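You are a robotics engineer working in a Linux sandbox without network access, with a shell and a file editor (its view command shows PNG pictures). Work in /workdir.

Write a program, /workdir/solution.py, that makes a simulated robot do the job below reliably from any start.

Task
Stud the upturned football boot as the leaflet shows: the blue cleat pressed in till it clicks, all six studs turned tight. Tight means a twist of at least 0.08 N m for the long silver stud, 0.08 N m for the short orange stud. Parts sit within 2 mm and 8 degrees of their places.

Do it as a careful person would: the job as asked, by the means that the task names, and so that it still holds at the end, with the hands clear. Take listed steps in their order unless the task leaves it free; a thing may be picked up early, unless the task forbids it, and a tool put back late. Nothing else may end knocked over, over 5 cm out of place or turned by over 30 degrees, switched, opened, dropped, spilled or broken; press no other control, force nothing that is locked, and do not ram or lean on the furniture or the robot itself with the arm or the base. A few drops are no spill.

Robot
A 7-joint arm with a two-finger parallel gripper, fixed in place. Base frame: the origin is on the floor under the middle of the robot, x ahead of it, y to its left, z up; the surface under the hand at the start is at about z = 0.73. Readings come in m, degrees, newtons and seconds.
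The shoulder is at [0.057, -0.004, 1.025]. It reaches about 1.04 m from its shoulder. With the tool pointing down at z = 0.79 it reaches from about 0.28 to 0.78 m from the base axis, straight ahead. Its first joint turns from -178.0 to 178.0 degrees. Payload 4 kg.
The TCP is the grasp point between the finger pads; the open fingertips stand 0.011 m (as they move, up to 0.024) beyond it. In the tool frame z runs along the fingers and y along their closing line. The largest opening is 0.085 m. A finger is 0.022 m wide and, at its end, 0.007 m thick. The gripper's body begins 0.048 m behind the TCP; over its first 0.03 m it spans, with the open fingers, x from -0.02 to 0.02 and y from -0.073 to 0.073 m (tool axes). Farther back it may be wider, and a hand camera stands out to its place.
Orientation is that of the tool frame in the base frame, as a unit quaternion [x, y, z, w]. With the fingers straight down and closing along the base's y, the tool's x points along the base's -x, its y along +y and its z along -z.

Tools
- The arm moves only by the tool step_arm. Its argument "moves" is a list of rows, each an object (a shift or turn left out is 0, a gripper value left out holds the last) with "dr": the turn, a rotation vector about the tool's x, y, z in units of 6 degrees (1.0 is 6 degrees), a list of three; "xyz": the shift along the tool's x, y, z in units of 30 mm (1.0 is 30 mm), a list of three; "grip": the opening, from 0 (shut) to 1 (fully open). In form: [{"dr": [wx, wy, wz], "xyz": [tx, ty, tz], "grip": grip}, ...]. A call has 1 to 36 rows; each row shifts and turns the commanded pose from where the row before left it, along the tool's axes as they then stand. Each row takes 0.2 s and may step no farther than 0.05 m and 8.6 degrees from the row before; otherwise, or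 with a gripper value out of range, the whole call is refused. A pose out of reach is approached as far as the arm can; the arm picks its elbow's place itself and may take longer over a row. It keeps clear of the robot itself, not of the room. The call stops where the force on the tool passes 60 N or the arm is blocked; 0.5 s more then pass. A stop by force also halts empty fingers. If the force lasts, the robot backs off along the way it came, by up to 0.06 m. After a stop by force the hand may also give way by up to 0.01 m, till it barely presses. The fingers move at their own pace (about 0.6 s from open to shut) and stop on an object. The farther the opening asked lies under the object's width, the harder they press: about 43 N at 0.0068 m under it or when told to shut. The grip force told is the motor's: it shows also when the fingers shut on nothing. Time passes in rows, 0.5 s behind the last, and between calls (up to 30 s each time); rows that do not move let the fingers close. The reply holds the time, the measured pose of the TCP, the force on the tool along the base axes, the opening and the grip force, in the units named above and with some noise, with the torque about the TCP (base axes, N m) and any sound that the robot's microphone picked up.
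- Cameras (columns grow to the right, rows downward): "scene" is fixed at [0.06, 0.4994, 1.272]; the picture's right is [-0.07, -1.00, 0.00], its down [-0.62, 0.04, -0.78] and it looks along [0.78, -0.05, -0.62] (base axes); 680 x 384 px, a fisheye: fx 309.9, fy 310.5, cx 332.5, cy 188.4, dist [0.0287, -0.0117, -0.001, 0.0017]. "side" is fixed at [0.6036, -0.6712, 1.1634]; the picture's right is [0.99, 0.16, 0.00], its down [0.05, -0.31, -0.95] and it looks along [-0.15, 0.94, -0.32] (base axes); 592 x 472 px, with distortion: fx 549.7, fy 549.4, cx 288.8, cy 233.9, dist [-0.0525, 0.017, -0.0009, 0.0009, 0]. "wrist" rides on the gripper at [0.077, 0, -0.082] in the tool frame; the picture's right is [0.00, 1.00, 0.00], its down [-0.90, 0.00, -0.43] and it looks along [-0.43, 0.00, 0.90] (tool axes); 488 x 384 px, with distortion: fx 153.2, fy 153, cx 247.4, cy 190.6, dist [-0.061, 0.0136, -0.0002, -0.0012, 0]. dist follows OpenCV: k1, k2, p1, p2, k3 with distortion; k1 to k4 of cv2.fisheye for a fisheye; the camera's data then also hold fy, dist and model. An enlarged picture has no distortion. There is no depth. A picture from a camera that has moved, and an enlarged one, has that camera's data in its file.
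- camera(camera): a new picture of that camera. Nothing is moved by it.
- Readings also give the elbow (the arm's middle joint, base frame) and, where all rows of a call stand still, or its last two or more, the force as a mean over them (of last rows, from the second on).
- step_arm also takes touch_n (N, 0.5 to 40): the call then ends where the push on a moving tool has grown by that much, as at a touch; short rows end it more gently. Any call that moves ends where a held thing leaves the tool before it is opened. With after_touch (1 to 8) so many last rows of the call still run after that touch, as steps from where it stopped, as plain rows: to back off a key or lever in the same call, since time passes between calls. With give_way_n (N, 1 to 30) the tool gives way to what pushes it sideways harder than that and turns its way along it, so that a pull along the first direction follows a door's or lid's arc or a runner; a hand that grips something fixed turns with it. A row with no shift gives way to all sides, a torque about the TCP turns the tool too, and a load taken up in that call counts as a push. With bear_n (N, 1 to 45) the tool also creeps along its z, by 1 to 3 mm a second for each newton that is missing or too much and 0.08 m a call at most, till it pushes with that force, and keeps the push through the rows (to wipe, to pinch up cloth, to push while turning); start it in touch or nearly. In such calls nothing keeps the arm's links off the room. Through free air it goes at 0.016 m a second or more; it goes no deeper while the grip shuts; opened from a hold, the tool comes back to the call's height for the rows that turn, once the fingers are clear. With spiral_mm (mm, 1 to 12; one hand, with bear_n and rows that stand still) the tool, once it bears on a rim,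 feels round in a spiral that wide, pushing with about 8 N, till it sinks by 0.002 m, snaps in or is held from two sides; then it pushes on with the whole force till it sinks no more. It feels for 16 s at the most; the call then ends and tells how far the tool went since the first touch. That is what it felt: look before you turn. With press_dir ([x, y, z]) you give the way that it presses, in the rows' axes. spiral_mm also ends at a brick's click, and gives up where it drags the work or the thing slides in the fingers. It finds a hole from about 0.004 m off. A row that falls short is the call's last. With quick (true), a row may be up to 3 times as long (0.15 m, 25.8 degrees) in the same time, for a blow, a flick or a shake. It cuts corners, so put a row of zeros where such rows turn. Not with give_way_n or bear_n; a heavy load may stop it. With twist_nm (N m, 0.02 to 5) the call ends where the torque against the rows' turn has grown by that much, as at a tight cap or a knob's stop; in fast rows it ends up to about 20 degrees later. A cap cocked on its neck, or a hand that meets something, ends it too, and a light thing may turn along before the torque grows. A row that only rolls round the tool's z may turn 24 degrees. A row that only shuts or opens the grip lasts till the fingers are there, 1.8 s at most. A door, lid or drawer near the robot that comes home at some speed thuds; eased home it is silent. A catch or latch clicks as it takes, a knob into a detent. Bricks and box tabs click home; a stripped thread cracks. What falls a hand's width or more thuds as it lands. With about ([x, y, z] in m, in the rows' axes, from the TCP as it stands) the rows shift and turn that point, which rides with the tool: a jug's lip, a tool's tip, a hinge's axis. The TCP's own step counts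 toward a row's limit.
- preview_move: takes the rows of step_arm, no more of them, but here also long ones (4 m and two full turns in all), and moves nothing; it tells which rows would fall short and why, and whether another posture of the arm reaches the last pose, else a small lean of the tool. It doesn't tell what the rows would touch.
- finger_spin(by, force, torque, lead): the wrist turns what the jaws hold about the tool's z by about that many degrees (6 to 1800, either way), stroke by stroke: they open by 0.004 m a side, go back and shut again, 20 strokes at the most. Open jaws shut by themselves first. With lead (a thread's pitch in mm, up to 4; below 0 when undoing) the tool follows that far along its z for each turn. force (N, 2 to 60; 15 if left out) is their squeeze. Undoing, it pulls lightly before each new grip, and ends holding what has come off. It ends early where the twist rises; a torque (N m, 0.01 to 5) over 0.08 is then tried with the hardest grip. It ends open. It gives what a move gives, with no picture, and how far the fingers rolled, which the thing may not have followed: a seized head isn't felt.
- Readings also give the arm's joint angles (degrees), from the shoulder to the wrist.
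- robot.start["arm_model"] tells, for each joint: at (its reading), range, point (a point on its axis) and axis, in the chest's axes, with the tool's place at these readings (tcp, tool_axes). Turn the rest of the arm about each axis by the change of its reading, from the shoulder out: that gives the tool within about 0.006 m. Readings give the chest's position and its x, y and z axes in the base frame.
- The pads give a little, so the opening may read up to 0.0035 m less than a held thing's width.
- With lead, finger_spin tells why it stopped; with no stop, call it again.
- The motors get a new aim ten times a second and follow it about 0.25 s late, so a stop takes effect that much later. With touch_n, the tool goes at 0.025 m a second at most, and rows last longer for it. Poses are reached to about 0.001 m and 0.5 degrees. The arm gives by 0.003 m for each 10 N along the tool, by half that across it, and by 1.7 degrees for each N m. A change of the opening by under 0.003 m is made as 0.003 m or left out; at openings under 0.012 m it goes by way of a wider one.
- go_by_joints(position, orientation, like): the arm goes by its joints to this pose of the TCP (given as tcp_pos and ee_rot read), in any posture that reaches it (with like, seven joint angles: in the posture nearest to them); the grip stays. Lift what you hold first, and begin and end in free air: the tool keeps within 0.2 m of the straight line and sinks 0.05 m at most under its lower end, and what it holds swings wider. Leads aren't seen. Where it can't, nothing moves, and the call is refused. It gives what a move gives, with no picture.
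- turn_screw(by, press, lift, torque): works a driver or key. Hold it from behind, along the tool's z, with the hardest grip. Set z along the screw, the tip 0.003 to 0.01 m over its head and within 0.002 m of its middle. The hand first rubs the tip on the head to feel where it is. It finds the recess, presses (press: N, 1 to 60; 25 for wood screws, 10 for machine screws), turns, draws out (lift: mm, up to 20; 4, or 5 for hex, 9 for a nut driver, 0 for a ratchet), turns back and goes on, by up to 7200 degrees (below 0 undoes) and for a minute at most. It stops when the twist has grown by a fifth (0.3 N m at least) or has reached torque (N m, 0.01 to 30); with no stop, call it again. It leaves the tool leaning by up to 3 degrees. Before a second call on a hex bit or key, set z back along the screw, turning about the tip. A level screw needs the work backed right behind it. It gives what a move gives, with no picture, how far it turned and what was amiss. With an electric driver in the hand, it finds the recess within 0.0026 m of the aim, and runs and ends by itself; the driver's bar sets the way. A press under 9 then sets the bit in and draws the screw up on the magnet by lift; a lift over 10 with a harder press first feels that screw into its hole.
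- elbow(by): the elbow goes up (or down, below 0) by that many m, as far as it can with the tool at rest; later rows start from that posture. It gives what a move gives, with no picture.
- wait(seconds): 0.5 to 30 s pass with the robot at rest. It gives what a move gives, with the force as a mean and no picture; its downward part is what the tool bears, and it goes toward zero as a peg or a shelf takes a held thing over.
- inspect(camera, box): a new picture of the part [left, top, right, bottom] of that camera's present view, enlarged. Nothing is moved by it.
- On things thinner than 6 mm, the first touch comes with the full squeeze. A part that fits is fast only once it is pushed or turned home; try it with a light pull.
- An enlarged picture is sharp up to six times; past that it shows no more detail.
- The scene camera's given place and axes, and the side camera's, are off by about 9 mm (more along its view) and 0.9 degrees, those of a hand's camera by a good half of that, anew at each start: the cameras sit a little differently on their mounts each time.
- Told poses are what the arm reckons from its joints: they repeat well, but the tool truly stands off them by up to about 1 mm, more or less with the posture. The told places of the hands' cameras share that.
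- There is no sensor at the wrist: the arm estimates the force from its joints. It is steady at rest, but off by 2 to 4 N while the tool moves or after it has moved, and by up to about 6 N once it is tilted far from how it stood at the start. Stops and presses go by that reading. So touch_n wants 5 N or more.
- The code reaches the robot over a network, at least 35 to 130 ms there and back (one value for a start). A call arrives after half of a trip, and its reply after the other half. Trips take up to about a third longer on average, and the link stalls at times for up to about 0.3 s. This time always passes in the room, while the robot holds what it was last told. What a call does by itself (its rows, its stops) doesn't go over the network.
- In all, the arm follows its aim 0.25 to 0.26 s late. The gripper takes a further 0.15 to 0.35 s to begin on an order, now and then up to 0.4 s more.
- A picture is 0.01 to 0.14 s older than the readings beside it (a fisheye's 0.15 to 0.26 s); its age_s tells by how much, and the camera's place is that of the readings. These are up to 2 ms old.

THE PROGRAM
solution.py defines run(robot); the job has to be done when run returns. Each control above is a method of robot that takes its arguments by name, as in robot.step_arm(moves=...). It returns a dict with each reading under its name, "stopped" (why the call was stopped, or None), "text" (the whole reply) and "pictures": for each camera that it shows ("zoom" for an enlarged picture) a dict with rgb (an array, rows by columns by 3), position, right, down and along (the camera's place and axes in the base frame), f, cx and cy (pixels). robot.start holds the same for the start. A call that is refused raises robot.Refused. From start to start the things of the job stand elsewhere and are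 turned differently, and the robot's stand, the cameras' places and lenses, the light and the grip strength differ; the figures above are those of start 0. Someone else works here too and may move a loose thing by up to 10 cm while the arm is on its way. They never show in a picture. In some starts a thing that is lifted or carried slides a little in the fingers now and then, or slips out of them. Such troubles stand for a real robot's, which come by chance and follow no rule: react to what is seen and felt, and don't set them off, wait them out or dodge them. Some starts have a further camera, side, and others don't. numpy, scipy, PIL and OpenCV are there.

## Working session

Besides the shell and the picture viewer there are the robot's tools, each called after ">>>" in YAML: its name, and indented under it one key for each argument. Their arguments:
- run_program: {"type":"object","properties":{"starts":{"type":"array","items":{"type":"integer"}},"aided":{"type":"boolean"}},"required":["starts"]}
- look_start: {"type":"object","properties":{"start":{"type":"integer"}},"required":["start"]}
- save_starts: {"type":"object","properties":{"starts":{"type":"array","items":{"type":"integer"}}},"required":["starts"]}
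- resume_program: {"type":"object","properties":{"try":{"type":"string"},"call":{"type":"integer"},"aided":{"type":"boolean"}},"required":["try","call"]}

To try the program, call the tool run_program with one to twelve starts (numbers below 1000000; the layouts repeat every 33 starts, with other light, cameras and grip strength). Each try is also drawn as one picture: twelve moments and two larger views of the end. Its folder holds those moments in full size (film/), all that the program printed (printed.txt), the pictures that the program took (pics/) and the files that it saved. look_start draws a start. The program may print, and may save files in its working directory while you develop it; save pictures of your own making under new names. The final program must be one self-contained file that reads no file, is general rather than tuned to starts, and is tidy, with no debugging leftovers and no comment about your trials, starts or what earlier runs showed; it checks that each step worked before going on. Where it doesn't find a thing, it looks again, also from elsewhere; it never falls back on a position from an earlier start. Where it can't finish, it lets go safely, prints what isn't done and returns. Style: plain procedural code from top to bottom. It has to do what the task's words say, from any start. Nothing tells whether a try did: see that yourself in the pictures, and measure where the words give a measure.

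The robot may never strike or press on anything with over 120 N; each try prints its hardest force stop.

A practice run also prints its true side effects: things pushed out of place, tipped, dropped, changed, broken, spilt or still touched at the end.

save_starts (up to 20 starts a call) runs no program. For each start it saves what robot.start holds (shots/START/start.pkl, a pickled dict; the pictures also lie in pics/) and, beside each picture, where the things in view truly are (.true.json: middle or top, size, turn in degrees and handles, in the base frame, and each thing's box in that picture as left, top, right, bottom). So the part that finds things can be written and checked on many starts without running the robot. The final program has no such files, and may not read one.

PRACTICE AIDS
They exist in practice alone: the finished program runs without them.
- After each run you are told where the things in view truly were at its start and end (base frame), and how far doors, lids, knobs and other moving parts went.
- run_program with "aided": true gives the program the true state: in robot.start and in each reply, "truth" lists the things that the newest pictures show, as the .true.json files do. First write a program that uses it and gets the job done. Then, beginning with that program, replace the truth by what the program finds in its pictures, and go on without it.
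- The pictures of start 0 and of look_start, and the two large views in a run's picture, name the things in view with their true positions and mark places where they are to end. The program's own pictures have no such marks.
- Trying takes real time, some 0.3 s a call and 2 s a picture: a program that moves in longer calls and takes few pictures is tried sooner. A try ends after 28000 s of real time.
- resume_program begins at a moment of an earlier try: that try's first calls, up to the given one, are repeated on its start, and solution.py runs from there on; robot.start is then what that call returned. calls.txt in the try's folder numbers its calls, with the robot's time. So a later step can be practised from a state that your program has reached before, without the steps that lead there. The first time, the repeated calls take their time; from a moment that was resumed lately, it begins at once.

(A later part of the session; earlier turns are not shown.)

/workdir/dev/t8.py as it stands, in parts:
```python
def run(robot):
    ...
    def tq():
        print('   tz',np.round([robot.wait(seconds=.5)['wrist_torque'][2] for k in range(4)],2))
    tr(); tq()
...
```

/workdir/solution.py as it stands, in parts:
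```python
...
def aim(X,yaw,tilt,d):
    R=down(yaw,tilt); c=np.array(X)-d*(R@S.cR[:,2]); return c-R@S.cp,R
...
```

```bash
cd /workdir; R=$(ls -d runs/* | tail -1); cat $R/printed.txt | sed 's/j \[[^]]*\]//; s/mean force[^|]*|//; s/wrist_torque//' | head -12
```

```text
   truth [([0.662, 0.0, 0.867], 60.0, 0)] yaw -33.1 [0.6615 0.     0.8899]
   tz [-0.06 -0.06 -0.06 -0.06]
spin err [0.  0.1 0.1] F [-2.3, 1.9, 1.9] w 0.0253 0.1  t 276.9  : [-0.15, -0.14, -0.11] | fingers rolled: 2.0 | strokes: 2 | stopped: the twist at the wrist rose to the torque asked for
   truth [([0.662, 0.0, 0.867], 60.0, 0)] yaw -35.3 [0.6615 0.0001 0.89  ]
spin err [-0.4  0.4  0.1] F [-1.4, -0.1, 1.6] w 0.0253 0.1  t 288.4  : [-0.06, -0.26, 0.02] | fingers rolled: 2.0 | strokes: 2 | stopped: the twist at the wrist rose to the torque asked for
   truth [([0.662, 0.0, 0.867], 60.0, 0)] yaw -37.9 [0.6611 0.0005 0.8901]
shut err [0. 0. 0.] F [-1.5, -0.1, 1.7] w 0.0168 42.9  t 290.6  : [-0.06, -0.24, 0.1]
   tz [0.11 0.12 0.13 0.13]
more err [0. 0. 0.] F [-0.8, -0.6, 0.5] w 0.0168 42.3  t 296.7  : [-0.02, -0.12, 0.39]
   truth [([0.662, 0.0, 0.867], 58.0, 0)] yaw -38.9 [0.6611 0.0005 0.8901]
   tz [0.38 0.38 0.38 0.37]
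more err [0.1 0.  0. ] F [-1.2, -0.3, -0.3] w 0.0173 43.1  t 302.9  : [0.03, -0.19, 0.45]
```

```bash
mkdir -p /workdir/src; cd /workdir/src; cat > a_head.py <<'E'
"""Studs an upturned football boot: the cleat, then the heel studs, then the forefoot studs.

The parts lie loose on the bench. Each is first stood up in the wooden rack, then taken from above
and fitted. Only the hand's camera is used; its mount is measured on the holes of rack and sole.
Lengths are in m and angles in degrees. A pose is a 4 x 4 matrix in the base frame; a pose of the
hand has its origin midway between the ends of the nearly shut fingers.
"""
from itertools import combinations, permutations, product
from types import SimpleNamespace

import cv2
import numpy as np
from scipy.optimize import least_squares
from scipy.spatial import ConvexHull
from scipy.spatial.transform import Rotation

MM = 0.001
X, Y, Z = np.eye(3)
BENCH_Z = 0.73
FULL_OPENING = 0.085
FINGER_END = 0.0243

# The rack's frame: on its top, x towards the slot, y towards the boot.
RACK_HEIGHT = 0.016
RACK_HOLES = np.array([[-0.138 + 0.046 * k, 0, 0] for k in range(6)])
RACK_SLOT = np.array([0.138, 0, 0])
RACK_HOLE_RADIUS = 0.0031

# The boot's frame: on the sole, x towards the toe. The first two sockets are the heel's.
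SOLE_HEIGHT = 0.133
SOCKETS = np.array([[-92.7, 21.5, 0], [-92.7, -21.5, 0], [26.65, 29.9, 0], [26.65, -28.1, 0],
                    [92.9, 20.4, 0], [92.9, -26.6, 0]]) * MM
SOLE_SLOT = np.array([58.4, -0.9, 0]) * MM
SOCKET_RADIUS = 0.00275
PLATE_HEIGHT = 0.010

S = SimpleNamespace()


# ---------------------------------------------------------------- poses

def unit(vector):
    return vector / np.maximum(np.linalg.norm(vector, axis=-1, keepdims=True), 1e-12)


def turn(axis, degrees):
    return cv2.Rodrigues(np.asarray(axis, float) * np.radians(degrees))[0]


def pose(rotation=np.eye(3), place=(0, 0, 0)):
    result = np.eye(4)
    result[:3, :3], result[:3, 3] = rotation, place
    return result


def shifted(frame, by):
    return pose(frame[:3, :3], frame[:3, 3] + by)


def outward(frame, points):
    """Points given in a frame, as seen from outside it."""
    return np.asarray(points) @ frame[:3, :3].T + frame[:3, 3]


def inward(frame, points):
    return (np.asarray(points) - frame[:3, 3]) @ frame[:3, :3]


def bearing(vector):
    return np.degrees(np.arctan2(vector[1], vector[0]))


def wrapped(degrees, period=360):
    return (degrees + period / 2) % period - period / 2


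def angle(a, b):
    return np.degrees(np.arccos(np.clip(unit(a) @ unit(b), -1, 1)))


def turn_between(a, b):
    """The rotation vector from pose a to pose b, in the axes of a."""
    return Rotation.from_matrix(a[:3, :3].T @ b[:3, :3]).as_rotvec(degrees=True)


def blend(a, b, share):
    return pose(a[:3, :3] @ turn(turn_between(a, b), share), a[:3, 3] + share * (b[:3, 3] - a[:3, 3]))


def pointing(heading, pitch=0):
    """Fingers down, the camera's side towards heading; pitch swings the fingertips that way."""
    return turn(Z, heading) @ np.diag([1.0, -1, -1]) @ turn(Y, pitch)

E
cat > b_arm.py <<'E'

# ---------------------------------------------------------------- kinematics

def forward(joints):
    """The hand's pose and each joint's point and axis."""
    frame, points, axes = S.arm.chest, [], []
    for point, axis, change in zip(S.arm.points, S.arm.axes, joints - S.arm.at):
        points.append(outward(frame, point))
        axes.append(frame[:3, :3] @ axis)
        rotation = turn(axis, change)
        frame = frame @ pose(rotation, point - rotation @ point)
    return frame @ S.arm.hand, np.array(points), np.array(axes)


def solve_joints(goal, joints):
    """Joint angles for a pose, from a first guess, with the elbow kept up; None if out of reach."""
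    stiffness = np.array([0.01, 0.01, 1, 0.01, 0.06, 0.01, 0.01])
    eased = np.array([0, 0, 1, 0, 1, 0, 0])
    for step in range(30):
        hand, points, axes = forward(joints)
        miss = np.r_[goal[:3, 3] - hand[:3, 3], 0.3 * hand[:3, :3] @ np.radians(turn_between(hand, goal))]
        if step > 12 and np.linalg.norm(miss) < 0.0003:
            return joints
        jacobian = np.c_[np.cross(axes, hand[:3, 3] - points), 0.3 * axes].T * np.pi / 180
        give = jacobian.T / stiffness[:, None]
        relax = -0.4 * eased * joints * (step < 12)
        change = relax + give @ np.linalg.solve(jacobian @ give + 1e-7 * np.eye(6), miss - jacobian @ relax)
        joints = np.clip(joints + change * min(1, 25 / (np.abs(change).max() + 1e-9)), *S.arm.limits)
    return None


def posture(goal):
    """An elbow-up posture for a pose that keeps the arm's links off the room, or None."""
    wrist = goal[:3, 3] - S.arm.hand_length * goal[:3, 2] - S.arm.shoulder
    if np.hypot(*wrist[:2]) < 0.16 or np.linalg.norm(wrist) > 0.735:
        return None
    roll = wrapped(bearing(np.cross(Z, goal[:3, 1])) - bearing(wrist))
    for bend in (50, -40) if goal[:3, 2] @ unit(wrist * (X + Y)) < 0.7 else (-40, 50):
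        joints = solve_joints(goal, np.array([bearing(wrist), 40, 0, 90, 0, bend, roll]))
        if joints is not None and abs(joints[2]) < 55 and abs(joints[4]) < 120 and arm_room(joints) > 0:
            return joints
    return None


# ---------------------------------------------------------------- room

def block(frame, xs, ys, zs):
    """A box given by its spans in a frame, in mm: its own frame and half sizes."""
    spans = np.array([xs, ys, zs]) * MM
    return frame @ pose(place=spans.mean(1)), np.ptp(spans, axis=1) / 2


def furniture():
    """Boxes round what stands on and behind the bench."""
    rack, boot = S.rack, S.boot
    bench = shifted(rack, -RACK_HEIGHT * Z)
    return [
        block(bench, (-660, 800), (-61, 280), (-60, 0)),
        block(rack, (-162, 162), (-17.5, 17.5), (-30, 0)),
        block(boot, (-135, 135), (-55, 55), (-150, -123)),                          # the stand's plate
        block(boot, (-134, 20), (-42, 42), (-123, 0)),                              # heel and last
        block(boot, (0, 110), (-52, 52), (-75, 0)),                                 # forefoot
        block(boot, (100, 134), (-40, 36), (-55, 0)),                               # toe
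        block(boot, (-40, -22), (-46, 53), (-123, 5)),                              # strap
        block(bench, (-900, 900), (265, 400), (-60, 900)),                          # wall
        block(bench @ pose(turn(X, -30), [0, 0.05, 0]), (-650, -185), (0, 45), (0, 315)),   # leaflet
        block(bench, (258, 322), (5, 150), (-20, 28)),                              # block of heel tips
        block(bench, (345, 600), (5, 265), (-20, 175)),                             # shoes on their stand
        block(bench, (-1200, -650), (-90, 280), (-700, 1200)),                      # shelves
    ]


def gaps(points, boxes):
    """Each point's distance from the nearest box; below 0 inside one."""
    nearest = np.full(len(points), 1.0)
    for frame, half in boxes:
        out = np.abs(inward(frame, points)) - half
        nearest = np.minimum(nearest, np.linalg.norm(np.maximum(out, 0), axis=1) + np.minimum(out.max(1), 0))
    return nearest


def lattice(xs, ys, zs, pitch):
    """Points that fill a box given in mm."""
    ticks = [np.linspace(a, b, int(np.ceil((b - a) / pitch)) + 1) for a, b in (xs, ys, zs)]
    return np.array(list(product(*ticks))) * MM


def hand_shape(opening):
    """Points on the hand at an opening, and the room that each wants round it."""
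    key = round(opening / MM)
    if key not in S.hand_shapes:
        y = key / 2
        end = np.sqrt(57.5 ** 2 - (y - 5.5) ** 2) - 57.4
        finger = [(lattice((-11, 11), (y, y + 7), (end - 18, 0), 4), 0.5),
                  (lattice((-7, 7), (y + 7, y + 12), (end - 20, end - 4), 5), 0.5),
                  (lattice((-11, 11), (y, y + 14), (end - 38, end - 18), 8), 2),
                  (lattice((-19, 19), (y, y + 32), (end - 58, end - 38), 12), 3),
                  (lattice((-20, 20), (0, 24 + 0.6 * y), (-125, -58), 14), 4),
                  (lattice((-9, 9), (30, 50 + 0.55 * y), (-80, -58), 14), 4),
                  (lattice((-14, 14), (30, 61 + 0.3 * y), (-115, -80), 14), 4)]
        ring = np.array([turn(Z, a) @ X for a in range(0, 360, 20)])
        pieces = finger + [(points * [1, -1, 1], room) for points, room in finger] + [
            (np.vstack([(ring * (39 if z > -160 else 46) + z * Z) * MM for z in range(-118, -300, -18)]), 6),
            (lattice((-58, -30), (-17, 17), (-145, -100), 15), 6),                  # box opposite the camera
            (lattice((66, 104), (-15, 15), (-138, -98), 15), 10),                   # camera
            (lattice((40, 66), (-8, 8), (-150, -120), 15), 6),                      # its bracket
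            (lattice((40, 82), (-46, 46), (-192, -162), 16), 6)]                    # housing on the wrist
        S.hand_shapes[key] = (np.vstack([points for points, _ in pieces]),
                              np.concatenate([np.full(len(points), room * MM) for points, room in pieces]))
    return S.hand_shapes[key]


def hand_room(hand, opening, boxes):
    points, wanted = hand_shape(opening)
    return (gaps(outward(hand, points), boxes) - wanted).min()


def arm_room(joints):
    points = forward(joints)[1]
    spine = np.vstack([np.linspace(points[a], points[b], 8) for a, b in ((1, 3), (3, 5), (5, 6))])
    return gaps(spine, S.boxes).min() - 0.062


def obstacles(but=None):
    """The furniture and all parts on the bench or the boot, but for one."""
    return S.boxes + [block(part.pose, *PART_SPANS[part.kind]) for part in S.parts + S.fitted if part is not but]


# ---------------------------------------------------------------- moving

def note(reply):
    """Takes the readings over from a reply."""
    S.hand = pose(Rotation.from_quat(reply["ee_rot"]).as_matrix(), reply["tcp_pos"]) @ pose(place=FINGER_END * Z)
    S.joints, S.width, S.squeeze = np.array(reply["joint angles"]), reply["width"], reply["finger_force"]
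    if reply["stopped"] or np.linalg.norm(S.hand[:3, 3] - S.aim[:3, 3]) > 0.02:
        S.aim = S.hand
    return reply


def rest():
    return note(S.robot.step_arm(moves=[{}]))


def grip(opening):
    return note(S.robot.step_arm(moves=[{"grip": float(opening / FULL_OPENING)}]))


def slide(goal, stride=0.015, **options):
    """Moves the hand along a straight line."""
    count = int(np.clip(np.ceil(max(np.linalg.norm(goal[:3, 3] - S.aim[:3, 3]) / stride,
                                    np.linalg.norm(turn_between(S.aim, goal)) / 8)), 1, 36))
    way = [blend(S.aim, goal, k / count) @ pose(place=-FINGER_END * Z) for k in range(count + 1)]
    rows = [{"xyz": (inward(a, b[:3, 3]) / 0.03).tolist(), "dr": (turn_between(a, b) / 6).tolist()}
            for a, b in zip(way, way[1:])]
    reply = S.robot.step_arm(moves=rows, **options)
    S.aim = goal
    return note(reply)


def swing(goal, joints):
    """Moves the arm by its joints."""
    reply = S.robot.go_by_joints(position=outward(goal, -FINGER_END * Z).tolist(), like=joints.tolist(),
                                 orientation=Rotation.from_matrix(goal[:3, :3]).as_quat().tolist())
    S.aim = goal
    return note(reply)


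def swing_is_clear(first, last, boxes):
    """Whether the way between two postures is free, and keeps a carried part over the bench."""
    for joints in np.linspace(first, last, int(np.abs((last - first) * [3, 3, 2, 3, 1, 2, 1]).max() / 5) + 3)[1:]:
        hand = forward(joints)[0]
        if hand_room(hand, S.width, boxes) < 0.002 or arm_room(joints) < 0:
            return False
        if S.held is not None:
            place = (hand @ S.held.pose)[:3, 3]
            if gaps([place], boxes)[0] < 0.019 or inward(S.rack, place)[1] < min(
                    -0.025, inward(S.rack, forward(first)[0][:3, 3])[1] - 0.015):
                return False
    return True


def route(goal):
    """The lowest free way to a pose, as a list of poses with their postures, or None."""
    last, boxes = posture(goal), obstacles()
    if last is None or hand_room(goal, S.width, boxes) < 0.002:
        return None
    for level, front in ((0, None), (0.07, None), (0.07, 0.04), (0.12, 0.04), (0.18, None), (0.18, 0.04),
                         (0.24, 0.04), (0.32, 0.02)):
        ends = []
        for end in (S.aim, goal):
            back = 0 if front is None else max(0, inward(S.rack, end[:3, 3])[1] - front)
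            ends.append(shifted(end, max(0, BENCH_Z + level - end[2, 3]) * Z - back * S.rack[:3, 1]))
        for legs in (1, 2, 3):
            stops = [blend(*ends, k / legs) for k in range(legs + 1)]
            stops = [stop for stop in stops if not any(np.allclose(stop, end, atol=0.004) for end in (S.aim, goal))]
            way, joints = [], S.joints
            for stop in stops + [goal]:
                following = last if stop is goal else posture(stop)
                if following is None or not swing_is_clear(joints, following, boxes):
                    break
                way.append((stop, following))
                joints = following
            else:
                return way
    return None


def travel(goal):
    """Goes to a pose round the obstacles; tells whether it got there."""
    way = route(goal)
    if way is None:
        return False
    for stop, joints in way:
        try:
            reply = swing(stop, joints)
        except S.robot.Refused:
            reply = slide(stop, 0.03)
        if reply["stopped"]:
            return False
    return True

E
cat > c_eye.py <<'E'

# ---------------------------------------------------------------- pictures

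def told_frame(picture):
    axes = np.array([picture["right"], picture["down"], picture["along"]]).T
    return pose(Rotation.from_matrix(axes).as_matrix(), picture["position"])


def enlarge(pixel, times):
    """An enlarged picture of the hand camera's view round a pixel."""
    size = np.array(S.lens["rgb"].shape[1::-1])
    half = size / times / 2
    pixel = np.clip(pixel, half, size - half)
    picture = S.robot.inspect(camera="wrist", box=np.r_[pixel - half, pixel + half].tolist())["pictures"]["zoom"]
    return SimpleNamespace(rgb=np.asarray(picture["rgb"], np.float32), told=told_frame(picture), f=picture["f"],
                           centre=np.array([picture["cx"], picture["cy"]]) - 0.5, hand=S.hand, width=S.width)


def look(point, times=6):
    """An enlarged picture round a point of the room."""
    lens = S.lens
    matrix = np.array([[lens["f"], 0, lens["cx"]], [0, lens.get("fy", lens["f"]), lens["cy"]], [0, 0, 1]])
    ray = inward(S.hand @ S.mount @ S.mount_error, point)
    pixel = cv2.projectPoints(ray[None], np.zeros(3), np.zeros(3), matrix, np.array(lens.get("dist", np.zeros(5))))[0]
    return enlarge(pixel.ravel(), times)


def eye(view):
    return view.told @ S.mount_error


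def project(view, points):
    rays = inward(eye(view), points)
    return rays[..., :2] / np.maximum(rays[..., 2:], 0.01) * view.f * S.focal_error + view.centre


def on_level(view, pixels, z):
    """Where the rays through pixels meet the level z."""
    flat = (np.asarray(pixels) - view.centre) / (view.f * S.focal_error)
    camera = eye(view)
    rays = np.concatenate([flat, np.ones_like(flat[..., :1])], -1) @ camera[:3, :3].T
    return camera[:3, 3] + rays * (z - camera[2, 3]) / np.minimum(rays[..., 2:], -0.05)


def sample(image, pixels, border=cv2.BORDER_REPLICATE):
    return cv2.remap(image, np.clip(pixels, -9999, 9999).astype(np.float32), None, cv2.INTER_LINEAR, borderMode=border)


def in_picture(view, pixels, rim=3):
    return np.all((pixels > rim) & (pixels < np.array(view.rgb.shape[1::-1]) - 1 - rim), axis=-1)


def viewpoint(point, heading, pitch, distance, above=0):
    """The hand's pose that has a point at a distance from the camera, by an angle above its axis."""
    camera = pose(pointing(heading, pitch)) @ S.mount @ S.mount_error
    return pose(pointing(heading, pitch), point - outward(camera, distance * turn(X, above) @ Z))


# ---------------------------------------------------------------- rack, boot and the camera's mount

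def dark_spots(view, middle, reach, radius, pitch):
    """Middles of the round dark holes in a level square round a point, the clearest first."""
    rim = int(round(1.55 * radius / pitch))
    ticks = np.arange(-int(reach / pitch) - rim, int(reach / pitch) + rim + 1) * pitch
    places = middle + ticks[None, :, None] * X + ticks[:, None, None] * Y
    pixels = project(view, places)
    flat = sample(np.ascontiguousarray(view.rgb[..., 0]), pixels)
    disc = np.clip(np.hypot(*np.mgrid[-rim:rim + 1, -rim:rim + 1]) - radius / pitch + 0.5, 0, 1).astype(np.float32)
    likeness = cv2.matchTemplate(flat, disc, cv2.TM_CCOEFF_NORMED)
    inside, around = (cv2.matchTemplate(flat, mask / mask.sum(), cv2.TM_CCORR) for mask in (1 - disc, disc))
    seen = cv2.erode(in_picture(view, pixels).astype(np.uint8), np.ones_like(disc, np.uint8))[rim:-rim, rim:-rim]
    peaks = ((likeness == cv2.dilate(likeness, np.ones_like(disc, np.uint8))) & (likeness > 0.76)
             & (inside < 0.75 * around) & (around > 30) & (seen > 0))
    spots = []
    for row, column in sorted(np.argwhere(peaks[1:-1, 1:-1]) + 1, key=lambda at: -likeness[tuple(at)]):
        lines = np.array([likeness[row, column - 1:column + 2], likeness[row - 1:row + 2, column]])
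        offset = (lines[:, 2] - lines[:, 0]) / (2 * lines @ [-1, 2, -1] + 1e-9)
        spots.append(places[row + rim, column + rim] + np.r_[offset, 0] * pitch)
    return spots


def hole_near(view, place, radius, reach=0.004):
    spots = dark_spots(view, place, reach, radius, 0.0002)
    return spots[0] if spots else None


def match_holes(spots, pattern):
    """The level frame in which all holes of a pattern fall on spots, or None."""
    spots, best, least = np.reshape(spots, (-1, 3)), None, 0.0035
    span = pattern[-1] - pattern[0]
    scales = np.linalg.norm(spots[:, None] - spots, axis=2) / np.linalg.norm(span)
    for first, last in np.argwhere(np.abs(scales - 1) < 0.07):
        rotation = turn(Z, bearing(spots[last] - spots[first]) - bearing(span))
        holes = spots[first] + scales[first, last] * (pattern - pattern[0]) @ rotation.T
        miss = np.linalg.norm(holes[:, None] - spots, axis=2).min(1)
        if np.sort(miss)[-1] < least:
            best, least = pose(rotation, holes.mean(0) - rotation @ pattern.mean(0)), np.sort(miss)[-1]
    return best


def find_boot():
    """Searches the bench from above, from several places if need be, for the six sockets of the sole."""
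    slide(shifted(S.aim, max(0, BENCH_Z + 0.38 - S.aim[2, 3]) * Z), 0.03)
    first = np.clip(bearing(S.hand[:3, 3] - S.arm.shoulder), -30, 30)
    size = np.array(S.lens["rgb"].shape[1::-1])
    for heading, reach in ((first, 0.36), (0, 0.42), (-45, 0.40), (45, 0.40), (-20, 0.46), (20, 0.46)):
        goal = pose(pointing(heading, 30), S.arm.shoulder * (X + Y) + reach * turn(Z, heading) @ X + (BENCH_Z + 0.38) * Z)
        try:
            swing(goal, posture(goal))
        except S.robot.Refused:
            continue
        spots = []
        for tile in product((0.5, 0.3, 0.7, 0.12, 0.88), (0.3, 0.5, 0.12)):
            view = enlarge(size * tile, 3.5)
            middle = on_level(view, size / 2, BENCH_Z + SOLE_HEIGHT)
            for radius in (SOCKET_RADIUS, 0.004):
                spots += dark_spots(view, middle, 0.3, radius, 0.0008)[:40]
            boot = match_holes(spots, SOCKETS)
            if boot is not None:
                return boot
    return None


def fit_mount(views, reach):
    """Fits the camera's mount and the places of rack and boot to the holes in the pictures.

    Tells how many holes of the rack and of the boot agree with the fit.
    """
    found = []
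    for view, (index, (frame, holes, radius)) in product(views, enumerate(
            ((S.rack, RACK_HOLES, RACK_HOLE_RADIUS), (S.boot, SOCKETS, SOCKET_RADIUS)))):
        for hole in holes[in_picture(view, project(view, outward(frame, holes)))]:
            spot = hole_near(view, outward(frame, hole), radius, reach)
            if spot is not None:
                found.append((view, index, hole, project(view, spot), np.linalg.norm(spot - eye(view)[:3, 3]) / view.f))
    if not found:
        return 0, 0

    def misses(values):
        S.mount_error, S.focal_error = pose(turn(values[3:6], 1), values[:3] * MM), 1 + values[6] / 100
        S.rack, S.boot = frames = [pose(turn(Z, v[3]), v[:3] * MM) for v in (values[7:11], values[11:])]
        seen = [(project(view, outward(frames[index], hole)) - pixel) * scale / MM
                for view, index, hole, pixel, scale in found]
        expected = [(S.rack[2, 3] - BENCH_Z - RACK_HEIGHT) / 0.02,
                    (S.boot[2, 3] - S.rack[2, 3] - SOLE_HEIGHT + RACK_HEIGHT) / 0.005]
        return np.concatenate(seen + [values[:7] / [20, 20, 20, 2, 2, 2, 1], expected])

    start = np.r_[S.mount_error[:3, 3] / MM, turn_between(pose(), S.mount_error), 100 * (S.focal_error - 1),
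                  S.rack[:3, 3] / MM, bearing(S.rack[:3, 0]), S.boot[:3, 3] / MM, bearing(S.boot[:3, 0])]
    left = misses(least_squares(misses, start, loss="soft_l1", f_scale=0.5, max_nfev=60).x)
    agree = np.linalg.norm(left[:2 * len(found)].reshape(-1, 2), axis=1) < 1
    return np.bincount([entry[1] for entry in found], agree, 2)


def measure_bench():
    """Finds boot and rack, and measures them and the camera's mount from several sides."""
    S.boot = find_boot()
    if S.boot is None:
        raise RuntimeError("the boot was not found")
    S.rack = S.boot @ pose(place=[0, -0.158, RACK_HEIGHT - SOLE_HEIGHT])
    fixed, views = S.boxes, []
    for x, y, heading, pitch, distance in ((0, 0.07, 90, 25, 0.38), (0, 0.06, 0, 20, 0.37), (-0.02, 0.05, -75, 5, 0.36),
                                           (-0.05, 0, -60, 0, 0.2), (0, 0, 20, 15, 0.19), (0.05, 0, 110, 25, 0.2),
                                           (0.06, 0, 60, 60, 0.2)):
        S.boxes = fixed + furniture()
        middle = outward(S.rack, [x, y, 0])
        if not travel(viewpoint(middle, bearing(S.rack[:3, 0]) + heading, pitch, distance, 5)):
            continue
        rest()
        if y > 0:
            views += [look(outward(frame, [along, 0, 0]), times) for frame, along, times in (
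                (S.rack, -0.09, 5), (S.rack, 0.05, 5), (S.boot, -0.09, 5), (S.boot, 0.06, 4))]
        else:
            views.append(look(middle, 2.6))
        fit_mount(views, 0.016)
    counts = fit_mount(views, 0.003)
    S.boxes = fixed + furniture()
    if min(counts) < 8:
        raise RuntimeError("the holes of the rack and the boot could not be measured")


def set_up(robot):
    start = robot.start
    model = start["arm_model"]
    vars(S).clear()
    S.robot, S.aim, S.held, S.parts, S.fitted, S.hand_shapes = robot, pose(), None, [], [], {}
    note(start)
    S.lens = start["pictures"]["wrist"]
    S.mount, S.mount_error, S.focal_error = np.linalg.inv(S.hand) @ told_frame(S.lens), pose(), 1.0
    S.arm = SimpleNamespace(
        chest=pose(np.array(start["chest axes"]).T, start["chest position"]), at=np.array(model["at"]),
        points=np.array(model["point"]), axes=unit(np.array(model["axis"])),
        limits=(np.array(model["range"]) + [4, -4]).T,
        hand=pose(np.array(model["tool_axes"]).T, model["tcp"]) @ pose(place=FINGER_END * Z))
    S.arm.shoulder = outward(S.arm.chest, S.arm.points[0] * (X + Y) + S.arm.points[1] * Z)
    S.arm.hand_length = np.linalg.norm(S.arm.hand[:3, 3] - S.arm.points[5])
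    S.boxes = []

E
cat > ../dev/dbg.py <<'E'

import pickle, time
np.set_printoptions(precision=2,suppress=True,linewidth=220)
LOG=[]; T0=time.time(); CLOCK=[0]
def P(*a): print('[%4.0f|%4.0f]'%(time.time()-T0,CLOCK[0]),*a,flush=True)
def wrap(name,after):
    f=globals()[name]
    def g(*a,**k):
        r=f(*a,**k); after(r,*a,**k); return r
    globals()[name]=g
def _enl(v,*a):
    v.id=len(LOG); LOG.append(dict(vars(v),rgb=v.rgb.astype(np.uint8),t=CLOCK[0]))
wrap('enlarge',_enl)
def extra(r):
    return ' | '.join(l for l in r['text'].split('\n') if not l.startswith(('time_s','tcp_pos','ee_rot','wrist_','width','finger_f','joint','elbow','chest','mean force')))
def _note(r,*a):
    CLOCK[0]=r['time_s']
    if extra(r): P('   >',extra(r),'F',r['wrist_force'])
wrap('note',_note)
def dump():
    pickle.dump(dict(views=LOG,S={k:v for k,v in vars(S).items() if k not in('robot','hand_shapes')}),open('log.pkl','wb'))
E
cat > ../dev/r1.py <<'E'
PART_SPANS={}
wrap('fit_mount',lambda r,*a:P('fit',r,S.mount_error[:3,3]/MM,turn_between(pose(),S.mount_error),round(S.focal_error,4),'rack',S.rack[:3,3]/MM,round(bearing(S.rack[:3,0]),2),'boot',inward(S.rack,S.boot[:3,3])/MM,round(bearing(S.boot[:3,0]),2)))
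wrap('swing',lambda r,g,j:P('swing',j.round(),(S.joints-j).round(),(S.hand-g)[:3,3]/MM))
wrap('travel',lambda r,*a:r or P('NO WAY'))
wrap('find_boot',lambda r:P('boot',len(LOG)))
def run(robot):
    set_up(robot)
    try:
        measure_bench()
        truth={}
        for x in (-.15,0,.15):
            m=outward(S.rack,[x,.03,-.016])
            if not travel(viewpoint(m,bearing(S.rack[:3,0])+60,15,.32,10)): continue
            rest(); look(m,3); LOG[-1]['tag']='survey'
            for t in robot.camera(camera='wrist')['truth']: truth[tuple(t['centre'])]=t
        for c in ('scene','side'):
            for t in robot.camera(camera=c)['truth']: truth[tuple(t['centre'])]=t
        S.truth=list(truth.values())
        grip(.04)
        for t in sorted(S.truth,key=lambda t:-inward(S.rack,t['centre'])[0]):
            if 'stud' in t['name'] or 'cleat' in t['name']:
                for d,h,p in product((.17,.2,.24),(60,30,90,0),(25,35)):
                    g=viewpoint(np.array(t['centre']),bearing(S.rack[:3,0])+h,p,d)
                    if hand_room(g,.04,S.boxes)>.004 and travel(g):
                        rest(); look(t['centre']); LOG[-1].update(tag='part',truth=t); break
        P('done')
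    finally: dump()
E
cd ..; cat src/a_head.py src/b_arm.py src/c_eye.py dev/dbg.py dev/r1.py > solution.py
```

```text
(no output)
```

>>> run_program:
  starts: [0,2,16]
  aided: true

```text
start 0: the program ran to its end; ended at 98 s after 66 calls; force stops 0; side effects: none; picture: runs/012_start0/film.png
truly, at the start (base frame, m): blue centre cleat middle [0.533, 0.033, 0.736], turned 62.0 degrees; long silver stud middle [0.364, 0.071, 0.738], turned -160.0 degrees; long silver stud middle [0.605, -0.027, 0.738], turned -90.0 degrees; short orange stud middle [0.4, 0.115, 0.738], turned 12.0 degrees; short orange stud middle [0.668, -0.071, 0.738], turned 13.0 degrees; short orange stud middle [0.575, 0.019, 0.74], turned -156.0 degrees; short orange stud middle [0.512, 0.072, 0.738], turned 119.0 degrees; boot leaflet middle [0.334, 0.368, 0.863], turned -45.0 degrees
truly, at the end (base frame, m): blue centre cleat middle [0.533, 0.033, 0.736], turned 62.0 degrees; long silver stud middle [0.364, 0.071, 0.738], turned -160.0 degrees; long silver stud middle [0.605, -0.027, 0.738], turned -90.0 degrees; short orange stud middle [0.4, 0.115, 0.738], turned 12.0 degrees; short orange stud middle [0.668, -0.071, 0.738], turned 13.0 degrees; short orange stud middle [0.575, 0.019, 0.74], turned -156.0 degrees; short orange stud middle [0.441, 0.124, 0.738], turned 117.0 degrees; boot leaflet middle [0.334, 0.368, 0.863], turned -45.0 degrees
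7.97 116.99] -44.82
[  19|  30] swing [   3.   23.    0.   86.    4.   74. -124.] [ 1.  0.  2. -0. -1.  0.  1.] [-0.18 -0.65 -0.22]
[  22|  31] fit [23. 15.] [-4.18  0.31 -3.53] [ 0.08 -0.52 -0.19] 1.0004 rack [503.75 -26.95 746.71] -44.68 boot [ -0.11 157.96 117.1 ] -44.65
[  24|  34] swing [   2.   28.   -0.  111.   -0.   41. -107.] [ 0. -0.  0.  0. -0. -0. -0.] [-0.45  0.08 -0.18]
[  26|  35] fit [28. 15.] [-4.46  0.41 -3.35] [ 0.09 -0.47 -0.24] 0.9998 rack [503.78 -26.99 746.73] -44.62 boot [ -0.11 158.   117.05] -44.58
[  28|  39] swing [  4.  25.   2. 125.  20.  18. -46.] [-1. -0. -1.  0.  1. -0. -1.] [-0.25  0.53 -0.03]
[  30|  40] fit [32. 15.] [-4.4   0.35 -3.11] [ 0.09 -0.48 -0.17] 0.9997 rack [503.73 -26.92 746.5 ] -44.7 boot [ -0.09 158.   117.07] -44.66
[  34|  50] swing [-30.  39.  -1. 100. -33.  48. 118.] [-1. -0. -2. -0.  2. -1. -2.] [0.12 0.25 0.29]
[  36|  51] fit [36. 15.] [-4.34  0.33 -2.84] [ 0.08 -0.5  -0.08] 0.9993 rack [503.65 -26.88 746.31] -44.79 boot [ -0.09 158.03 117.09] -44.75
[  36|  51] NO WAY
[  36|  51] fit [36. 15.] [-4.34  0.32 -2.83] [ 0.08 -0.5  -0.08] 0.9993 rack [503.65 -26.88 746.31] -44.79 boot [ -0.09 158.03 117.08] -44.75
[  40|  58] swing [ 14.  -0.   0. 129.  -1.  36.   2.] [-1.  0. -1.  0. -0. -0.  1.] [ 0.41  0.2  -0.38]
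[  44|  62] swing [ -8.  13.  -0. 114.  -9.  40.  29.] [ 0. -0.  1. -0. -0.  0.  0.] [-0.1  -0.11  0.21]
[  47|  65] swing [-19.  28.  -0.  91. -11.  50.  40.] [ 1.  0.  2. -0. -1.  0.  1.] [ 0.64 -0.38 -0.49]
[  52|  70] swing [-18.  43.  -4. 102. -35.  17.  63.] [-0.  0.  0. -0. -0.  0.  0.] [-0.2  -0.15 -0.65]
[  54|  73] swing [-19.  38. -11. 116. -45.   6.  70.] [-1.  0. -1. -0.  6. -0. -6.] [ 0.17 -0.28  0.47]
[  57|  78] swing [-16.  36. -15. 122.   6.  -1.  15.] [ -1.   0.  -1.   0. -31.  -0.  31.] [ 0.11 -0.33 -0.31]
[  61|  82] swing [ -8.  33.  -6. 131.  30.  -8. -12.] [-0. -0. -1.  0. -7.  0.  6.] [-0.16 -0.36  0.67]
[  63|  85] swing [  2.  31.  -3. 134.  17. -11.  -6.] [ 1. -0.  1.  0. -0. -0. -0.] [ 0.17 -0.37  0.1 ]
[  64|  86] NO WAY
[  64|  86] NO WAY
[  64|  86] NO WAY
[  64|  86] NO WAY
[  64|  86] NO WAY
[  64|  86] NO WAY
[  69|  94] swing [  46.   30.    1.  141.   71.   26. -158.] [ 1. -0.  1. -0. -2. -0.  2.] [-0.18  0.36 -0.02]
[  71|  96] NO WAY
[  71|  96] NO WAY
[  71|  96] NO WAY
[  71|  96] NO WAY
[  71|  96] NO WAY
[  71|  96] NO WAY
[  72|  97] swing [  47.   32.    2.  131.   57.   29. -143.] [-0.  0. -0. -0.  1.  1. -1.] [ 0.36 -0.24 -0.18]
[  73|  98] done

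start 2: the program ran to its end; ended at 86 s after 88 calls; force stops 0; side effects: fb leaflet is still touched; picture: runs/012_start2/film.png
truly, at the start (base frame, m): blue centre cleat middle [0.527, -0.543, 0.736], turned 95.0 degrees; long silver stud middle [0.459, -0.26, 0.738], turned -129.0 degrees; long silver stud middle [0.529, -0.186, 0.738], turned -59.0 degrees; short orange stud middle [0.526, -0.391, 0.738], turned 8.0 degrees; short orange stud middle [0.487, -0.37, 0.75], turned 99.0 degrees; short orange stud middle [0.552, -0.439, 0.738], turned -55.0 degrees; short orange stud middle [0.577, -0.257, 0.738], turned 56.0 degrees; boot leaflet middle [0.553, 0.067, 0.863], turned -94.0 degrees; yellow sneaker middle [0.61, 0.449, 1.038], turned -180.0 degrees
truly, at the end (base frame, m): blue centre cleat middle [0.527, -0.543, 0.736], turned 95.0 degrees; long silver stud middle [0.459, -0.26, 0.738], turned -129.0 degrees; long silver stud middle [0.529, -0.186, 0.738], turned -59.0 degrees; short orange stud middle [0.526, -0.391, 0.738], turned 8.0 degrees; short orange stud middle [0.487, -0.37, 0.75], turned 99.0 degrees; short orange stud middle [0.552, -0.439, 0.738], turned -55.0 degrees; short orange stud middle [0.577, -0.257, 0.738], turned 56.0 degrees; boot leaflet middle [0.534, 0.08, 0.867], turned -99.0 degrees; black heel tip middle [0.531, -0.61, 0.745], turned 0.0 degrees; black heel tip middle [0.597, -0.61, 0.745], turned 0.0 degrees
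7.03] -90.09
[  25|  28] swing [-19.  32.   1.  72.  20.  71. -76.] [ 1.  0.  1. -0. -0.  0.  0.] [ 0.31 -0.13 -0.47]
[  27|  29] fit [12. 11.] [1.09 4.88 3.56] [-0.12  0.43 -0.03] 1.0003 rack [ 486.17 -324.35  749.23] -90.03 boot [  0.31 158.14 116.54] -90.08
[  30|  33] swing [ -33.   37.    0.   61.    4.   86. -132.] [ 1. -0.  1.  0. -1. -0.  1.] [ 0.15 -0.44 -0.12]
[  32|  34] fit [19. 14.] [0.84 4.73 4.88] [-0.14  0.41  0.43] 1.0013 rack [ 486.2  -323.66  747.58] -90.52 boot [  0.28 158.18 116.71] -90.54
[  34|  37] swing [ -33.   38.   -0.   89.   -0.   53. -118.] [ 1. -0.  2.  0. -1.  0.  1.] [-0.82 -0.04 -0.02]
[  35|  37] fit [23. 14.] [0.85 5.19 5.43] [-0.05  0.43  0.04] 1.0008 rack [ 486.32 -324.15  747.17] -90.12 boot [  0.13 158.06 116.87] -90.12
[  37|  42] swing [-29.  34.   1. 103.  17.  32. -54.] [-1. -0. -1.  0.  1. -0. -1.] [-0.05  0.04 -0.06]
[  38|  42] fit [26. 14.] [0.64 5.26 4.89] [-0.04  0.47 -0.1 ] 1.0014 rack [ 486.31 -324.33  747.49] -89.99 boot [  0.08 158.09 116.9 ] -89.96
[  43|  52] swing [-60.  41.  -2.  92. -33.  47. 102.] [-1.  0. -1. -0.  2. -0. -1.] [0.1  0.65 0.18]
[  45|  52] fit [29. 14.] [0.5  5.12 4.98] [-0.06  0.5  -0.2 ] 1.0014 rack [ 486.36 -324.47  747.5 ] -89.88 boot [  0.06 158.08 116.8 ] -89.85
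[  45|  52] NO WAY
[  45|  52] fit [29. 14.] [0.5  5.11 4.99] [-0.06  0.5  -0.21] 1.0014 rack [ 486.36 -324.47  747.5 ] -89.88 boot [  0.06 158.08 116.8 ] -89.85
[  49|  60] swing [-17.  15.   0. 109.   5.  41. -15.] [ 1. -0.  1.  0. -0. -0.  0.] [ 0.05  0.11 -0.12]
[  52|  63] swing [-37.  23.  -0.  97.  -2.  45.   8.] [ 2. -0.  2.  0. -1. -0.  1.] [-0.47 -0.45 -0.52]
[  54|  65] swing [-50.  36.  -0.  75.  -6.  55.  22.] [ 1. -0.  2.  0. -1. -0.  1.] [ 0.    0.05 -0.22]
[  58|  70] swing [-56.  51.  -2.  79. -19.  28.  40.] [ 0.  0.  0. -1.  0.  1. -0.] [ 0.24 -0.52 -0.05]
[  60|  72] swing [-47.  45.  -2.  94. -17.  18.  30.] [-0. -0. -0.  0. -0. -0.  0.] [ 0.19  0.1  -0.05]
[  62|  74] swing [-46.  40.  -3. 105. -19.  11.  31.] [-1. -0. -1.  0.  1. -1. -1.] [-0.47  0.03  0.76]
[  64|  76] swing [-49.  36.  -5. 113. -24.   8.  38.] [-2.  0. -2.  0.  6. -1. -6.] [-0.31  0.24 -0.16]
[  67|  80] swing [-36.  31.  -2. 130.   8.  -6.  -3.] [-1.  0. -1. -0. -5.  0.  5.] [-0.39  0.17 -0.14]
[  69|  82] swing [-23.  38.   2. 111.   7.   6. -12.] [ 0. -0.  0.  0. -1. -0.  1.] [-0.1   0.35  0.1 ]
[  71|  85] swing [-11.  33.   9. 125. -10.  -2.  -2.] [ -7.  -1.  -5.  -1.  14.   2. -12.] [ 1.62 -8.74  5.71]
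[  72|  86] done

start 16: the program ran to its end; ended at 102 s after 71 calls; force stops 0; side effects: fb leaflet is still touched; picture: runs/012_start16/film.png
truly, at the start (base frame, m): blue centre cleat middle [0.333, 0.464, 0.736], turned -142.0 degrees; long silver stud middle [0.201, 0.476, 0.738], turned 66.0 degrees; long silver stud middle [0.249, 0.357, 0.738], turned -83.0 degrees; short orange stud middle [0.128, 0.46, 0.738], turned -89.0 degrees; short orange stud middle [0.224, 0.439, 0.738], turned -114.0 degrees; short orange stud middle [0.502, 0.349, 0.738], turned -105.0 degrees; short orange stud middle [0.495, 0.415, 0.738], turned -170.0 degrees; boot leaflet middle [-0.116, 0.517, 0.863], turned -2.0 degrees
truly, at the end (base frame, m): blue centre cleat middle [0.333, 0.464, 0.736], turned -142.0 degrees; long silver stud middle [0.201, 0.476, 0.738], turned 66.0 degrees; long silver stud middle [0.249, 0.357, 0.738], turned -83.0 degrees; short orange stud middle [0.128, 0.46, 0.738], turned -89.0 degrees; short orange stud middle [0.224, 0.439, 0.738], turned -114.0 degrees; short orange stud middle [0.502, 0.349, 0.738], turned -105.0 degrees; short orange stud middle [0.495, 0.415, 0.738], turned -170.0 degrees; boot leaflet middle [-0.117, 0.518, 0.863], turned -2.0 degrees; black heel tip middle [0.56, 0.431, 0.745], turned 90.0 degrees
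0.03  3.31] [-0.6  -0.39 -0.  ] 1.0 rack [279.69 389.61 749.31] 0.22 boot [ -0.2  157.47 117.58] 0.24
[  15|  19] swing [ 80.  22.   1.  87.  21.  68. -87.] [ 0. -0.  0. -0. -0.  0.  0.] [-0.04 -0.27  0.44]
[  18|  20] fit [15. 11.] [-4.19  0.77  3.29] [-0.76 -0.34  0.02] 0.9999 rack [275.81 387.65 749.44] 0.17 boot [ -0.37 157.78 117.24] 0.26
[  20|  24] swing [  66.   24.    0.   83.    3.   77. -141.] [ 0.  0.  1. -0. -0.  0.  0.] [0.43 0.25 0.42]
[  23|  25] fit [23. 13.] [-4.36  0.44  6.52] [-0.79 -0.36  0.19] 1.0005 rack [275.44 387.79 746.  ] 0.01 boot [ -0.29 157.81 117.3 ] 0.09
[  26|  29] swing [  67.   29.    0.  108.    0.   44. -127.] [ 1. -0.  1. -0. -1.  0.  1.] [ 0.08 -0.4   0.32]
[  28|  30] fit [28. 13.] [-5.1   0.58  7.14] [-0.76 -0.25  0.4 ] 1.0001 rack [275.18 387.8  745.58] -0.18 boot [ -0.29 157.88 117.19] -0.08
[  31|  34] swing [ 73.  26.   1. 119.  25.  27. -73.] [-0.  0. -0. -0. -0.  0. -0.] [ 0.17 -0.06  0.6 ]
[  32|  34] fit [32. 13.] [-4.97  0.52  7.46] [-0.76 -0.29  0.52] 1.0001 rack [275.04 387.81 745.22] -0.29 boot [ -0.25 157.88 117.24] -0.2
[  38|  45] swing [ 32.  31.  -2. 114. -42.  36. 111.] [-0.  0. -1. -0.  1.  0. -1.] [-0.02  0.07  0.05]
[  40|  46] fit [36. 13.] [-5.02  0.29  7.29] [-0.79 -0.27  0.42] 1.0005 rack [275.15 387.82 745.2 ] -0.2 boot [ -0.25 157.91 117.28] -0.11
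[  40|  46] NO WAY
[  40|  46] fit [36. 13.] [-5.02  0.29  7.29] [-0.79 -0.27  0.42] 1.0005 rack [275.15 387.82 745.2 ] -0.2 boot [ -0.25 157.91 117.28] -0.11
[  46|  55] swing [ 89.   7.   0. 119.  11.  41. -36.] [ 0.  0.  0. -0. -1.  0.  1.] [-0.25  0.29 -0.21]
[  49|  58] swing [ 63.  12.   0. 113.   1.  40.  -4.] [ 0.  0.  0. -0. -0.  0.  0.] [ 0.44 -0.25 -0.13]
[  51|  62] swing [45. 23. -0. 97. -5. 46. 18.] [ 0.  0.  0. -0. -0.  1.  0.] [ 0.31 -0.48 -0.02]
[  57|  68] swing [ 26.  38.  -5. 111. -44.  13.  72.] [-1.  0. -1.  0.  2. -1. -2.] [-0.25  0.03 -0.28]
[  59|  71] swing [ 34.  40.  -4. 105. -30.  13.  51.] [-0.  0. -1.  0.  2. -0. -2.] [-0.38  0.38 -0.01]
[  61|  75] swing [ 58.  35.  -1. 119.  -0.   1.   2.] [ 1.  0.  1.  0. -8. -0.  8.] [ 0.1  -0.04 -0.  ]
[  62|  76] NO WAY
[  62|  76] NO WAY
[  67|  85] swing [  78.   29.   -1.  137.   98.   19. -145.] [-4.  0. -4. -0. -0.  2.  0.] [ 0.09 -0.08  0.06]
[  73|  94] swing [ 78.  30.   6. 132. -24.  -7.  11.] [ 0. -0.  1.  0.  1. -0. -1.] [ 0.04 -0.27  0.42]
[  75|  97] swing [ 89.  32.  14. 127. -14.  -2.  -5.] [ -0.   0.  -1.  -0. -13.  -0.  13.] [0.23 0.17 0.29]
[  81| 102] done
```

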